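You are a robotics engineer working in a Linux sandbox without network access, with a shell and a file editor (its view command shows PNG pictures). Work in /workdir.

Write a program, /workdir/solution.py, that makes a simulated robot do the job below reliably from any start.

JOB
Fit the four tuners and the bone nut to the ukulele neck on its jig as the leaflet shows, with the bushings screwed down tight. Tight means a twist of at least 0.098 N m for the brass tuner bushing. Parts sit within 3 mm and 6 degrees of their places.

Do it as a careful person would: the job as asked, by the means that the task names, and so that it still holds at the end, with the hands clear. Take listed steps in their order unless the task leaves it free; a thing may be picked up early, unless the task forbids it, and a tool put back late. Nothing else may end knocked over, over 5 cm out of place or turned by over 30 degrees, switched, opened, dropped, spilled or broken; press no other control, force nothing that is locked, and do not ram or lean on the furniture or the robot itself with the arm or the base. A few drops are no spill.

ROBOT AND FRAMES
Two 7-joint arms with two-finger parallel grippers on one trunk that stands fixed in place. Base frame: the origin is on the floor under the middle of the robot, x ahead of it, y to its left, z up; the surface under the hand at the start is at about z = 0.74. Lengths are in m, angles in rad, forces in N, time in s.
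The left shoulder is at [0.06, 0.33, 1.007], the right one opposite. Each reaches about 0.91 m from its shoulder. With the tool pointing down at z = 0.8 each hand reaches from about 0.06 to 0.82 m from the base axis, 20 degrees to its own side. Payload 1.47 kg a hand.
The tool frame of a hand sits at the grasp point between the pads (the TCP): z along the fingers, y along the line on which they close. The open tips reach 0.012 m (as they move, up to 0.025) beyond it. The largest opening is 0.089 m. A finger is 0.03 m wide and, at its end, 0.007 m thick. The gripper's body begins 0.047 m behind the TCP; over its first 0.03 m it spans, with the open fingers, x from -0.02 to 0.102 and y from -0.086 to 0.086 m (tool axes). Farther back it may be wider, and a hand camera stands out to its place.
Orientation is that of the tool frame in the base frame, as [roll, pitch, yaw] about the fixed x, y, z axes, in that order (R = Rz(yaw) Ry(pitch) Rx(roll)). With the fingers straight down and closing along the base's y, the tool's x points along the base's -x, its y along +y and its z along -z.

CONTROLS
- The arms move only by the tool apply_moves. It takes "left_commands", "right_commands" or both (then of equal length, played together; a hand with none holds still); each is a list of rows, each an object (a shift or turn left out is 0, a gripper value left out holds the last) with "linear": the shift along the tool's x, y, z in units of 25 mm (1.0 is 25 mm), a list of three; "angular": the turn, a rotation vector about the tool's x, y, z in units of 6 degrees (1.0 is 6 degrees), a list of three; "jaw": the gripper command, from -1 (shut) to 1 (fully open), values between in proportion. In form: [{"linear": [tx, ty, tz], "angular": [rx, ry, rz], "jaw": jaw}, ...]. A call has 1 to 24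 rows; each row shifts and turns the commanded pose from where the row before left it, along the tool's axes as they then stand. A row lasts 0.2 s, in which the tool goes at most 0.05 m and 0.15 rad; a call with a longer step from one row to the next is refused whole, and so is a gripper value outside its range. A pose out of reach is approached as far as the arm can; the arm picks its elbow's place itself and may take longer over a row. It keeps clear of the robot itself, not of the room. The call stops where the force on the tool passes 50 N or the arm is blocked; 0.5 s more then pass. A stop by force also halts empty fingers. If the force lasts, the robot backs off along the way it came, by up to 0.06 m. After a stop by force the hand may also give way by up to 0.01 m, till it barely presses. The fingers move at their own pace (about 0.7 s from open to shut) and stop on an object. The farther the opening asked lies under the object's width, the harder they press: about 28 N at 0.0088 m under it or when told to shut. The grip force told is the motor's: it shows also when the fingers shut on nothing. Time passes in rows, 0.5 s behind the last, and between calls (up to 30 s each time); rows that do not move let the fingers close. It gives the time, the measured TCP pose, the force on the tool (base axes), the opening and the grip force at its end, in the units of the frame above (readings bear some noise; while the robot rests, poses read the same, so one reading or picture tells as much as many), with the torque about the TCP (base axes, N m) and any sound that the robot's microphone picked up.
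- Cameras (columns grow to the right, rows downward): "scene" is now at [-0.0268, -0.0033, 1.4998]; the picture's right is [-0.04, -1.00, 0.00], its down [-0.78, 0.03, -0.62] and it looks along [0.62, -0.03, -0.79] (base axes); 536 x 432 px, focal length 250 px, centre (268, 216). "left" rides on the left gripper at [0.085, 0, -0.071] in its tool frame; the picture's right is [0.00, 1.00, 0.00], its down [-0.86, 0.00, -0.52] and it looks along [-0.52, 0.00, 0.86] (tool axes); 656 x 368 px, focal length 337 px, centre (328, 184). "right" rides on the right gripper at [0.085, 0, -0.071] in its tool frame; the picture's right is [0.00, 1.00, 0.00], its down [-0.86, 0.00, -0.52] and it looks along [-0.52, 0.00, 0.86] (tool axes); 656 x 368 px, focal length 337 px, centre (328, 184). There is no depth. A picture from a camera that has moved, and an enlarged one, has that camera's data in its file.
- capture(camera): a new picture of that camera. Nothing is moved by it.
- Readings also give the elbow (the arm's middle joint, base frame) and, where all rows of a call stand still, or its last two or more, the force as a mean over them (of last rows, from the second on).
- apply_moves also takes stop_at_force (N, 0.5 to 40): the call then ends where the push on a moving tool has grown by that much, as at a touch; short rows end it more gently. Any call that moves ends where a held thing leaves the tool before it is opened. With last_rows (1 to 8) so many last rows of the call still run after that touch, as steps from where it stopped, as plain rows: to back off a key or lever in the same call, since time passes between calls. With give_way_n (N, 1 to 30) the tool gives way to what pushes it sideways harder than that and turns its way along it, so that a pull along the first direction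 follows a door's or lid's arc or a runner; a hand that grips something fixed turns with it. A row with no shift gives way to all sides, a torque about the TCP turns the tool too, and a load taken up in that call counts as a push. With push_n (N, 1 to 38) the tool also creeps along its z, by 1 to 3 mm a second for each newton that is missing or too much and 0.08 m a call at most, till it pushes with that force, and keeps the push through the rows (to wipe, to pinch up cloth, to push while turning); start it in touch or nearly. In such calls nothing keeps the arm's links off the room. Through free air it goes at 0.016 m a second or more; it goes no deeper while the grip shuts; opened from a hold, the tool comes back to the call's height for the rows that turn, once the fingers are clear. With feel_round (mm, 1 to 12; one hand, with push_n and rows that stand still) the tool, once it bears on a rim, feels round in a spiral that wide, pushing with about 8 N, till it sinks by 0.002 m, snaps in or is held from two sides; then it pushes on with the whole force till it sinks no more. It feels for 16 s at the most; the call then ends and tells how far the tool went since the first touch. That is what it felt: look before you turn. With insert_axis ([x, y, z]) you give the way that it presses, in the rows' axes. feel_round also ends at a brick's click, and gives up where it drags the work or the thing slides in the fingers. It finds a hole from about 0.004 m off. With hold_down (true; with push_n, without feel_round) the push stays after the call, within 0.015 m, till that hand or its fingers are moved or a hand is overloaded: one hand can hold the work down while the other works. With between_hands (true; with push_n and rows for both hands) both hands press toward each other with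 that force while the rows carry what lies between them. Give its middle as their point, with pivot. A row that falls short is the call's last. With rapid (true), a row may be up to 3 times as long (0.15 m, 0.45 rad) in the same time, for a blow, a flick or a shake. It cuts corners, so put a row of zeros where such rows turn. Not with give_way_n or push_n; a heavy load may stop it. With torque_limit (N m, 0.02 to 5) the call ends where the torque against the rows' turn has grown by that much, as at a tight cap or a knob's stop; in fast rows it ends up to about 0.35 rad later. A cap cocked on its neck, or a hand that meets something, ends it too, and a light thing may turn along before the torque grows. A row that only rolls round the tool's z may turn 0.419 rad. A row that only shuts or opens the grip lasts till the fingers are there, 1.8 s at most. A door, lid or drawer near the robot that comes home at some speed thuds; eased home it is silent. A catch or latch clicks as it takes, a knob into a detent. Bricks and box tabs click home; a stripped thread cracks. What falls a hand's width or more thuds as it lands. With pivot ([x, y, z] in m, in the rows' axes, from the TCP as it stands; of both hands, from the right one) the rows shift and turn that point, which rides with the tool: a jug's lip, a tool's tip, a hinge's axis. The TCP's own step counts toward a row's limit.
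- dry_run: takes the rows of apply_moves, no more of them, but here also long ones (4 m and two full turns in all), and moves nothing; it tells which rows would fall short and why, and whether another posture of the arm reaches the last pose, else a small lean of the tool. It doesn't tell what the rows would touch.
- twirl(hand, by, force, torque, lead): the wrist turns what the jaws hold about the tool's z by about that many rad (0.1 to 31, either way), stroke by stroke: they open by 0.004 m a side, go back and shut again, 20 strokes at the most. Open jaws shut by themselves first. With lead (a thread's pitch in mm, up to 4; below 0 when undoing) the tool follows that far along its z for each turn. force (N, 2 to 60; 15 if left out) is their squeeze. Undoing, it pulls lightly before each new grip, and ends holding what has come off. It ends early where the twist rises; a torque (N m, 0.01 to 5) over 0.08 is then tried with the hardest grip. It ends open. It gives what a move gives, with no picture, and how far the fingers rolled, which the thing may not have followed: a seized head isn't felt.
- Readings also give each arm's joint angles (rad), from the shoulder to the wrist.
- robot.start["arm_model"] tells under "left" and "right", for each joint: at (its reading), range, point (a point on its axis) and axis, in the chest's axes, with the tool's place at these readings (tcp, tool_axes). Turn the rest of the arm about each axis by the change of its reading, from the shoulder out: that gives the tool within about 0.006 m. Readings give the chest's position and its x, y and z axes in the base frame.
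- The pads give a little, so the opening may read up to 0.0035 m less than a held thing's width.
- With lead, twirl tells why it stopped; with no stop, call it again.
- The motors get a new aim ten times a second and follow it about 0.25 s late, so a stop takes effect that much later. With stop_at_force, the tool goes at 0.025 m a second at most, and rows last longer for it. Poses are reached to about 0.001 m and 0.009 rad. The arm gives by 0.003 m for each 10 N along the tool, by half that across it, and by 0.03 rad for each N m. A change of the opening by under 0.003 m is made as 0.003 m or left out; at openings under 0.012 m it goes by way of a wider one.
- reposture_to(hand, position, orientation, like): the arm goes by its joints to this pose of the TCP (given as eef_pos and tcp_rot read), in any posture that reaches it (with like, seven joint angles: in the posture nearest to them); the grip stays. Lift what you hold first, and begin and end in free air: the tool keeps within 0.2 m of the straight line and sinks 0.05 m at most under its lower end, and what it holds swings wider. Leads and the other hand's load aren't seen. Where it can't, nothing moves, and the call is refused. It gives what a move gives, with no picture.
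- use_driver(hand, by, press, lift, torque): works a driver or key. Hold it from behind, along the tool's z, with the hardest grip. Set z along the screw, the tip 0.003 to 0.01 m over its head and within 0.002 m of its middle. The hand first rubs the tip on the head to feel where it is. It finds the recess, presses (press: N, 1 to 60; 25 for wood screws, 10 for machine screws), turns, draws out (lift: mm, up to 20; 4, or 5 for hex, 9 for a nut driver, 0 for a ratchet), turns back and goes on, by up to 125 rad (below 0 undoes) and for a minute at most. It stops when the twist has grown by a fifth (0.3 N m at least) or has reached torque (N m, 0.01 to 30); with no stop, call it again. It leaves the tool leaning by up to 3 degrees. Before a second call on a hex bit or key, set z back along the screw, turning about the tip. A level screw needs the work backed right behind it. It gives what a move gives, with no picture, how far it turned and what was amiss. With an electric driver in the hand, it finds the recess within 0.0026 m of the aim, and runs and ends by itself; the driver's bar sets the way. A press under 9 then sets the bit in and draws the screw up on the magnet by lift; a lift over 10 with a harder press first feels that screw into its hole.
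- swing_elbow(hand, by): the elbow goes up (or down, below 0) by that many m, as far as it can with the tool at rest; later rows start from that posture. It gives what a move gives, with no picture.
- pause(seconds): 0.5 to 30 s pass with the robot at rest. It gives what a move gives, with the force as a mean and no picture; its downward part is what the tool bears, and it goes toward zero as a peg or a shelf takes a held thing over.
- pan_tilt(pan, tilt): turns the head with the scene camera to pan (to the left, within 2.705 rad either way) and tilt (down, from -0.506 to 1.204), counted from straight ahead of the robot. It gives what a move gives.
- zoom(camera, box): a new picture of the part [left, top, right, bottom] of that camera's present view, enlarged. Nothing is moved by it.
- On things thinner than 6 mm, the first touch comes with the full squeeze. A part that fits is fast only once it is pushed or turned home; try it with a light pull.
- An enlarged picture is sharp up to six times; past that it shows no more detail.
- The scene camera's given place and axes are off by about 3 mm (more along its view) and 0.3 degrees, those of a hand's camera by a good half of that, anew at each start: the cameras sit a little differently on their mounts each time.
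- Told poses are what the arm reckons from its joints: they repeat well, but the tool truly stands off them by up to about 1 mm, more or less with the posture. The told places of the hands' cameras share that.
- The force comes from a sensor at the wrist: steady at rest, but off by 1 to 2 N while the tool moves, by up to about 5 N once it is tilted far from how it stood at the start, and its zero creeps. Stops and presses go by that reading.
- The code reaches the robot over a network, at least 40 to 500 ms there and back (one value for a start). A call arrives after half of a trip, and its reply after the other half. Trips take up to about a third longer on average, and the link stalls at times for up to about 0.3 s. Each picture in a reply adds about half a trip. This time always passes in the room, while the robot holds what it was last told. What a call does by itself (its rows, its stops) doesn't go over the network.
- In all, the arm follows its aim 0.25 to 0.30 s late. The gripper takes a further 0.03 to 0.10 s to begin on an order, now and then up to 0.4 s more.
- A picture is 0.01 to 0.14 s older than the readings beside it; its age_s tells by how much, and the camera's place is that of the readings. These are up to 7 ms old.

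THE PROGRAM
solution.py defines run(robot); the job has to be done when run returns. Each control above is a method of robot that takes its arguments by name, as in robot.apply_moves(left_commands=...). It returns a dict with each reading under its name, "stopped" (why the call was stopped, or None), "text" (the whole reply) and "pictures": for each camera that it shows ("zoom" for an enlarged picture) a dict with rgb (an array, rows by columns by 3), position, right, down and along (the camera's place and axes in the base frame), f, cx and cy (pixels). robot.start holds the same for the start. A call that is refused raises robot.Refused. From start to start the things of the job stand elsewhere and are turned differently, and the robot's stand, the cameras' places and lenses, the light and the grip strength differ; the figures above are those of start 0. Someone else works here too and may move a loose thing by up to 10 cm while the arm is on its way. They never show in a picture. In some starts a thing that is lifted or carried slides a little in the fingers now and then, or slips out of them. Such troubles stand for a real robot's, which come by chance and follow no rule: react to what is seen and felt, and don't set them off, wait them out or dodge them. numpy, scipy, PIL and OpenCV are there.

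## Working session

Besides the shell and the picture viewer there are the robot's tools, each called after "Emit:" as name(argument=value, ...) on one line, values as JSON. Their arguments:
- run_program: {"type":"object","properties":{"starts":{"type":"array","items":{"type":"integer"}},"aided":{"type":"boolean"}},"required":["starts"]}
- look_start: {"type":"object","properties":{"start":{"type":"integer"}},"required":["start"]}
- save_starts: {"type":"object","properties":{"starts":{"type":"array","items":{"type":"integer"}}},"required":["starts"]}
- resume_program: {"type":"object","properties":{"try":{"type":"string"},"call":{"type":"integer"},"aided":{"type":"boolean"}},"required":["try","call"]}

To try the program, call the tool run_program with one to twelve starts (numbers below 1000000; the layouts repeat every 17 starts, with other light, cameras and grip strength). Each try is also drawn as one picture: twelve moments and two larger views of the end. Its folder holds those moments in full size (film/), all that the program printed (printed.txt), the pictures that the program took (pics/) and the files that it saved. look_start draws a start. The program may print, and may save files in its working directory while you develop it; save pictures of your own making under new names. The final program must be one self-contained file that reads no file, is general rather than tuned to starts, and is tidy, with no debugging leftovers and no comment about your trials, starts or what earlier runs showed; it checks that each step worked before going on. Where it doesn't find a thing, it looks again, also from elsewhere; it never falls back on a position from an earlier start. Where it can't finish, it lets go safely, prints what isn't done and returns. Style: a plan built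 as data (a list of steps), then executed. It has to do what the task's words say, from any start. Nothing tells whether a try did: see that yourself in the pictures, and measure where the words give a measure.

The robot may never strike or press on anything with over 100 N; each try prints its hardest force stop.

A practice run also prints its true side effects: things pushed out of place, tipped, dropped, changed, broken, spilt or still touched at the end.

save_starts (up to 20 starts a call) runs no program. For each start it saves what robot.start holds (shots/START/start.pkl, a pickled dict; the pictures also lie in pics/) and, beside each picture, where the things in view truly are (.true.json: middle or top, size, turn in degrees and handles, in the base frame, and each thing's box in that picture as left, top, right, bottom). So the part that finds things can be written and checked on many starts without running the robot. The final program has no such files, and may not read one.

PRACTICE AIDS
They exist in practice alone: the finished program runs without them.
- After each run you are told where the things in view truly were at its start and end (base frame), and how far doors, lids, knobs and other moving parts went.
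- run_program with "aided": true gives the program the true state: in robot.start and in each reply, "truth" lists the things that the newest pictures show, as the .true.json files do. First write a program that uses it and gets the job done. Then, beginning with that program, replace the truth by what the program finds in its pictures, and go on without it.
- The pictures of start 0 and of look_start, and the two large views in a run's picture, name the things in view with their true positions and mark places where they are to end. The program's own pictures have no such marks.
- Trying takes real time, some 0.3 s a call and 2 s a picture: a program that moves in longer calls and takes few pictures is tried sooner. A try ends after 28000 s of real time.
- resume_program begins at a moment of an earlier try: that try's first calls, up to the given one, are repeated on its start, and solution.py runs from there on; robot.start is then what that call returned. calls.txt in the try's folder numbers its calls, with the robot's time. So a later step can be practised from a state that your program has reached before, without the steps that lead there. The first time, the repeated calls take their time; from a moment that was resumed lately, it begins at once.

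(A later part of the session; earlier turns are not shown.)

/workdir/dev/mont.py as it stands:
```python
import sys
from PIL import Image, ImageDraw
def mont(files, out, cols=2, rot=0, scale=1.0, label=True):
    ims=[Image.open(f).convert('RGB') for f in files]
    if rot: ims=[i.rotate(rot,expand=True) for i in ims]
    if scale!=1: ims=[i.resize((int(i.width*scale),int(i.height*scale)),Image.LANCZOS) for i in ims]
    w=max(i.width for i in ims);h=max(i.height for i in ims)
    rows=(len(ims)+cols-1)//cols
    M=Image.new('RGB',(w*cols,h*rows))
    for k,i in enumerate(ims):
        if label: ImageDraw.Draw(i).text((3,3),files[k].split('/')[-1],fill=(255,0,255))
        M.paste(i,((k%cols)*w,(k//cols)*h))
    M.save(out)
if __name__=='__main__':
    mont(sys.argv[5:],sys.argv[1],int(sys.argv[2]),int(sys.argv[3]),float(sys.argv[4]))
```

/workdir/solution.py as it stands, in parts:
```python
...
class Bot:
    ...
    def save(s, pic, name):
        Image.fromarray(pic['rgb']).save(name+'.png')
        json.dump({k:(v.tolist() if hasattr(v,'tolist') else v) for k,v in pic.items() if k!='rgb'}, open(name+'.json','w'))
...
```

```bash
cd /workdir; mkdir -p src; cat > dev/lib1.py <<'E'
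import numpy as np, cv2, json, pickle
from scipy.spatial.transform import Rotation
from PIL import Image
X, Y, Z = np.eye(3)
DOWN = np.diag([-1.0, 1.0, -1.0])
def rot(v): return Rotation.from_rotvec(np.array(v, float)).as_matrix()
def rotvec(R): return Rotation.from_matrix(R).as_rotvec()
def frame(R=np.eye(3), t=(0, 0, 0)):
    T = np.eye(4); T[:3, :3], T[:3, 3] = R, t
    return T
def unit(v): return np.asarray(v, float) / np.linalg.norm(v, axis=-1, keepdims=True)
inv = np.linalg.inv
def wrap(a): return (a + np.pi) % (2 * np.pi) - np.pi
CAMERA = frame(rot(-0.5435 * Y) @ rot(np.pi / 2 * Z), (85, 0, -71))
def swing_twist(R):
    axis = np.cross(-Z, R[:, 2]); s = np.linalg.norm(axis)
    swing = axis / s * np.arctan2(s, -R[2, 2]) if s > 1e-9 else np.zeros(3)
    M = rot(-swing) @ R @ DOWN
    return swing, np.arctan2(M[1, 0], M[0, 0])
class Arm:
    def __init__(s, robot, side, state):
        s.robot, s.side, s.state = robot, side, state
        m = robot.start['arm_model'][side]
        s.at, s.range = np.array(m['at']), np.array(m['range'])
        chest = np.array(robot.start['chest position'])
        s.points = (np.array(m['point']) + chest) * 1000; s.axes = unit(np.array(m['axis']))
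        s.home = frame(rot(rotvec(np.array(m['tool_axes']).T)), (np.array(m['tcp']) + chest) * 1000)
        s.sign = 1 if side == 'left' else -1
        s.aim = s.pose
    def read(s, k): return np.array(s.state[s.side + '_' + k], float)
    @property
    def pose(s): return frame(Rotation.from_euler('xyz', s.read('tcp_rot')).as_matrix(), s.read('eef_pos') * 1000)
    @property
    def q(s): return s.read('joint angles')
    def fk(s, q):
        T = np.eye(4); P = []; A = []
        for R, p, a in zip(Rotation.from_rotvec(s.axes * (q - s.at)[:, None]).as_matrix(), s.points, s.axes):
            P.append(T[:3, :3] @ p + T[:3, 3]); A.append(T[:3, :3] @ a)
            T = T @ frame(R, p - R @ p)
        return T @ s.home, np.array(P), np.array(A)
    def ik(s, T, q=None):
        if q is None:
            d = T[:3, 3] - 250 * T[:3, 2] - s.points[0]; az = np.arctan2(d[1], d[0])
            q = np.array([-s.sign * az, 0.1, 0, 1.6, 0, 1.0, wrap(s.sign * (swing_twist(T[:3, :3])[1] - az) - np.pi)])
        q = q.copy(); free = [0, 1, 3, 4, 5, 6]
        for _ in range(40):
            F, P, A = s.fk(q)
            e = np.r_[(T[:3, 3] - F[:3, 3]) / 300, rotvec(T[:3, :3] @ F[:3, :3].T)]
            if np.abs(e).max() < 1e-3: 
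                q[6] = wrap(q[6]); return q
            J = np.c_[np.cross(A, F[:3, 3] - P) / 300, A].T[:, free]
            dq = np.linalg.solve(J.T @ J + 1e-3 * np.eye(6), J.T @ e)
            q[free] += dq / max(1, np.abs(dq).max() / 0.4)
        return None
    def call(s, name, **kw):
        d = getattr(s.robot, name)(**kw); s.state.update(d); return d
    def path(s, T, step=40, turn=0.13, far=False):
        A = s.aim
        (s0, t0), (s1, t1) = swing_twist(A[:3, :3]), swing_twist(T[:3, :3])
        dt = wrap(t1 - t0)
        if far:
            q = s.ik(T)
            if q is not None:
                want = s.sign * (q[6] - s.q[6]); dt += 2 * np.pi * round((want - dt) / (2 * np.pi))
        n = int(max(np.linalg.norm(T[:3, 3] - A[:3, 3]) / step, (abs(dt) + np.linalg.norm(s1 - s0)) / turn)) + 1
        return [frame(rot(s0 + (s1 - s0) * u) @ rot((t0 + dt * u) * Z) @ DOWN, A[:3, 3] + (T[:3, 3] - A[:3, 3]) * u) for u in np.arange(1, n + 1) / n]
    def play(s, poses, jaw=None, **kw):
        for i in range(0, len(poses), 24):
            rows = []
            for T in poses[i:i + 24]:
                D = inv(s.aim) @ T; s.aim = T
                rows.append({'linear': (D[:3, 3] / 25).tolist(), 'angular': (rotvec(D[:3, :3]) / np.radians(6)).tolist()})
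                if jaw is not None: rows[-1]['jaw'] = jaw
            d = s.call('apply_moves', **{s.side + '_commands': rows}, **kw)
            if d['stopped']:
                s.aim = s.pose; return d
        return d
    def go(s, T, far=True, step=40, **kw):
        d = s.play(s.path(T, far=far, step=step), **kw)
        e = inv(T) @ s.pose
        if np.linalg.norm(e[:3, 3]) > 3 or np.linalg.norm(rotvec(e[:3, :3])) > 0.03:
            if not kw: print('short', s.side, e[:3, 3].round(1), rotvec(e[:3, :3]).round(3), d['stopped'], s.q)
            s.aim = s.pose
        return d
    def posture(s, T):
        d = s.call('reposture_to', hand=s.side, position=(T[:3, 3] / 1000).tolist(), orientation=Rotation.from_matrix(T[:3, :3]).as_euler('xyz').tolist(), like=s.ik(T).tolist())
        s.aim = T; return d
    def jaw(s, w):
        return s.play([s.aim], jaw=float(np.clip(w / 44.5 - 1, -1, 1)))
    def pause(s, t=0.5): return s.call('pause', seconds=t)
    def shot(s, P, k, name=None):
        c = inv(s.pose @ CAMERA) @ np.r_[P, 1]
        w, h = 656 / k, 368 / k
        u = np.clip(328 + 337 * c[0] / c[2], w / 2, 656 - w / 2); v = np.clip(184 + 337 * c[1] / c[2], h / 2, 368 - h / 2)
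        z = s.robot.zoom(camera=s.side, box=[u - w / 2, v - h / 2, u + w / 2, v + h / 2])['pictures']['zoom']
        if name:
            Image.fromarray(z['rgb']).save(name + '.png')
            j = {k: v for k, v in z.items() if k != 'rgb'}; j.update(tool=s.pose, q=s.q, width=s.read('grip_width') * 1000, side=s.side)
            json.dump({k: (v.tolist() if hasattr(v, 'tolist') else v) for k, v in j.items()}, open(name + '.json', 'w'))
        return z
def tool(p, yaw=0, pitch=0): return frame(rot(yaw * Z) @ rot(pitch * Y) @ DOWN, p)
def eye(p, yaw, lean):
    R = rot(yaw * Z) @ rot((0.5435 - lean) * Y) @ DOWN
    return frame(R, np.array(p) - R @ CAMERA[:3, 3])
def arms(robot):
    st = dict(robot.start); return Arm(robot, 'left', st), Arm(robot, 'right', st)
def truth(robot, name):
    t = robot.start['truth']; t = t['things'] if isinstance(t, dict) else t
    return [x for x in t if x['name'] == name]
E
cat dev/lib1.py > solution.py; cat >> solution.py <<'E'
def run(robot):
    L, R = arms(robot)
    c = np.array(truth(robot,'tuner jig board')[0]['centre'])*1000
    for a in (L,R):
        a.posture(tool((400, a.sign*230, 1030), a.sign*0.15)); a.pause()
        print(a.side, (inv(a.aim)@a.pose)[:3,3].round(1), a.q)
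        a.shot((500,a.sign*230,760),1,f'{a.side}_wide')
        T=a.pose
        for j,y in enumerate((-48,48)): a.shot((T@[0,y,-2,1])[:3],2.6,f'{a.side}_f{j}')
        a.jaw(20); a.pause()
        a.shot((T@[0,0,8,1])[:3],2.6,f'{a.side}_f2')
        a.jaw(89)
    for a in (L,R):
        y=c[1]+a.sign*170
        a.go(eye((c[0]-150,y+a.sign*20,1120),a.sign*0.0,0.35)); a.pause(); print(a.side,a.q)
        for j,dx in enumerate((-140,80)): a.shot((c[0]+dx,c[1]+a.sign*140,755),(2.2,2.6)[j],f'{a.side}_s{j}')
        a.go(eye((c[0]+130,y+a.sign*20,1100),np.pi,0.35)); a.pause(); print(a.side,a.q)
        for j,dx in enumerate((-120,90)): a.shot((c[0]+dx,c[1]+a.sign*140,755),(2.5,2.1)[j],f'{a.side}_s{j+2}')
        a.go(tool((400, a.sign*330, 1030), a.sign*np.pi/2))
E
```

```text
(no output)
```

Emit:
run_program(starts=[4], aided=true)

```text
start 4: the program ran to its end; ended at 47 s after 38 calls; force stops 0; side effects: none; picture: runs/007_start4/film.png
truly, at the start (base frame, m): ukulele tuner middle [0.658, 0.074, 0.778], turned -180.0 degrees; ukulele tuner middle [0.658, -0.001, 0.778], turned -180.0 degrees; ukulele tuner middle [0.507, 0.009, 0.76], turned 122.0 degrees; ukulele tuner middle [0.721, 0.04, 0.778], turned -89.0 degrees; ukulele neck middle [0.595, 0.013, 0.777], turned -90.0 degrees; white bone nut middle [0.701, 0.001, 0.763], turned -60.0 degrees; brass tuner bushing middle [0.701, -0.106, 0.764], turned 103.0 degrees; brass tuner bushing middle [0.728, -0.051, 0.764], turned -174.0 degrees; brass tuner bushing middle [0.616, -0.211, 0.747], turned -54.0 degrees; polishing cloth middle [0.644, 0.33, 0.76], its own corners [[0.653, 0.29, 0.741], [0.718, 0.35, 0.741], [0.665, 0.271, 0.765], [0.522, 0.364, 0.741]], 22% lying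 open; brass baseplate middle [0.6, -0.302, 0.747], turned -90.0 degrees; tuner jig board middle [0.675, 0.012, 0.755], turned -90.0 degrees; wound coil middle [0.685, -0.292, 0.746], turned -90.0 degrees; wound coil middle [0.743, -0.292, 0.746], turned -90.0 degrees
truly, at the end (base frame, m): ukulele tuner middle [0.658, 0.074, 0.778], turned -180.0 degrees; ukulele tuner middle [0.658, -0.001, 0.778], turned -180.0 degrees; ukulele tuner middle [0.507, 0.009, 0.76], turned 122.0 degrees; ukulele tuner middle [0.721, 0.04, 0.778], turned -89.0 degrees; ukulele neck middle [0.595, 0.013, 0.777], turned -90.0 degrees; white bone nut middle [0.701, 0.001, 0.763], turned -60.0 degrees; brass tuner bushing middle [0.701, -0.106, 0.764], turned 103.0 degrees; brass tuner bushing middle [0.728, -0.051, 0.764], turned -174.0 degrees; brass tuner bushing middle [0.794, -0.183, 0.747], turned -89.0 degrees; brass baseplate middle [0.6, -0.302, 0.747], turned -90.0 degrees; polishing cloth middle [0.644, 0.33, 0.76], its own corners [[0.653, 0.29, 0.741], [0.718, 0.35, 0.741], [0.665, 0.271, 0.765], [0.522, 0.364, 0.741]], 22% lying open; wound coil middle [0.685, -0.292, 0.746], turned -90.0 degrees; black tone knob middle [0.638, 0.572, 0.756], turned -90.0 degrees; wound coil middle [0.743, -0.292, 0.746], turned -90.0 degrees
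left [ 0.2 -0.1  0.3] [ 0.307 -0.426 -0.016  2.274 -0.007  1.292 -2.697]
right [ 0.2 -0.   0.3] [ 0.304 -0.424 -0.016  2.272 -0.007  1.293 -2.702]
left [ 0.26   0.445 -0.063  1.229  0.065  1.662 -2.941]
left [ 0.504  0.688 -0.524  1.066  0.312  1.271  0.049]
right [ 0.279  0.468 -0.033  1.194  0.061  1.669 -2.892]
right [ 0.52   0.709 -0.511  1.026  0.311  1.283  0.087]
```

```bash
cd /workdir; P=runs/007_start4; python3 dev/mont.py v/a.png 3 0 0.75 $P/left_*.png $P/right_*.png
```

```text
(no output)
```

View /workdir/v/a.png

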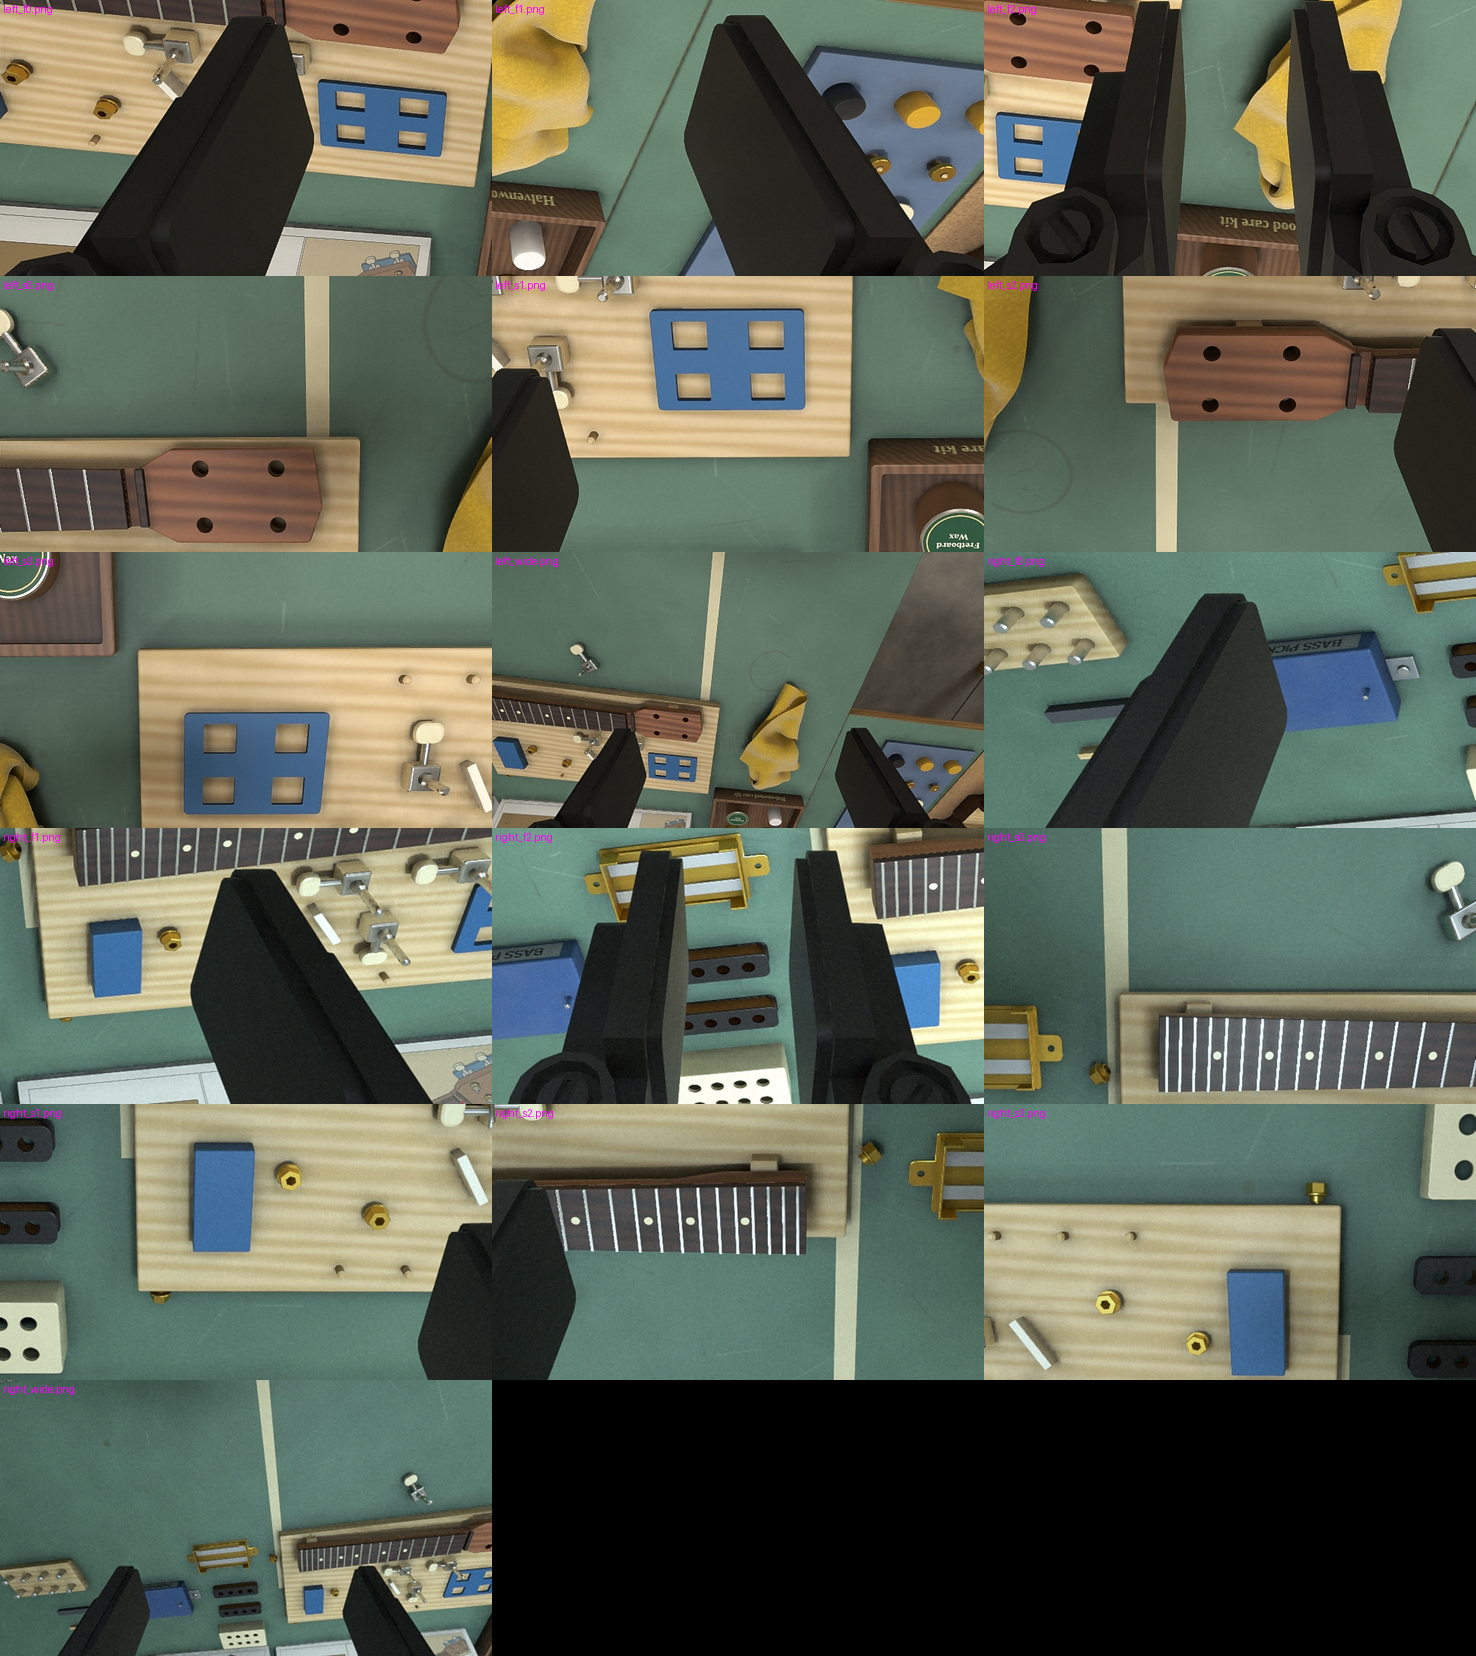

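```bash
cd /workdir; cat dev/lib1.py > solution.py; cat >> solution.py <<'E'
def run(robot):
    L, R = arms(robot)
    c = np.array(truth(robot,'tuner jig board')[0]['centre'])*1000
    seen={}
    def note(d):
        t=d.get('truth',[]); t=t['things'] if isinstance(t,dict) else t
        for x in t: seen[(x['name'],tuple(np.round(x['centre'],2)))]=x
    zoom=robot.zoom
    class W:
        def __getattr__(s,k): return getattr(robot,k)
        def zoom(s,**k):
            d=zoom(**k); note(d); return d
    L.robot=R.robot=W()
    for a in (L,R):
        a.posture(tool((420, a.sign*200, 1080), a.sign*0.0)); a.pause()
        a.shot((500,a.sign*230,760),1,f'{a.side}_wide')
    for a in (L,R):
        a.go(tool((340, a.sign*170, 960), a.sign*0.0, 0.45)); a.pause()
        T=a.pose
        for j,y in enumerate((-48,48)): a.shot((T@[0,y,0,1])[:3],2.6,f'{a.side}_f{j}')
        a.jaw(20); a.pause()
        a.shot((T@[0,0,12,1])[:3],2.6,f'{a.side}_f2')
        a.jaw(89)
        a.go(tool((380, a.sign*330, 1030), a.sign*0.5))
    for a in (L,R):
        y=c[1]+a.sign*125
        for i,(dx,yaw) in enumerate(((-130,0),(110,np.pi))):
            a.go(eye((c[0]+dx,y,1115),yaw,0.26)); a.pause()
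            for j,v in enumerate((-.34,0,.34)): a.shot((a.pose@CAMERA@[0,v*300,300,1])[:3],2.6,f'{a.side}_s{3*i+j}')
        a.go(tool((380, a.sign*330, 1030), a.sign*np.pi/2))
    json.dump(list(seen.values()),open('truth.json','w'))
E
```

```text
(no output)
```

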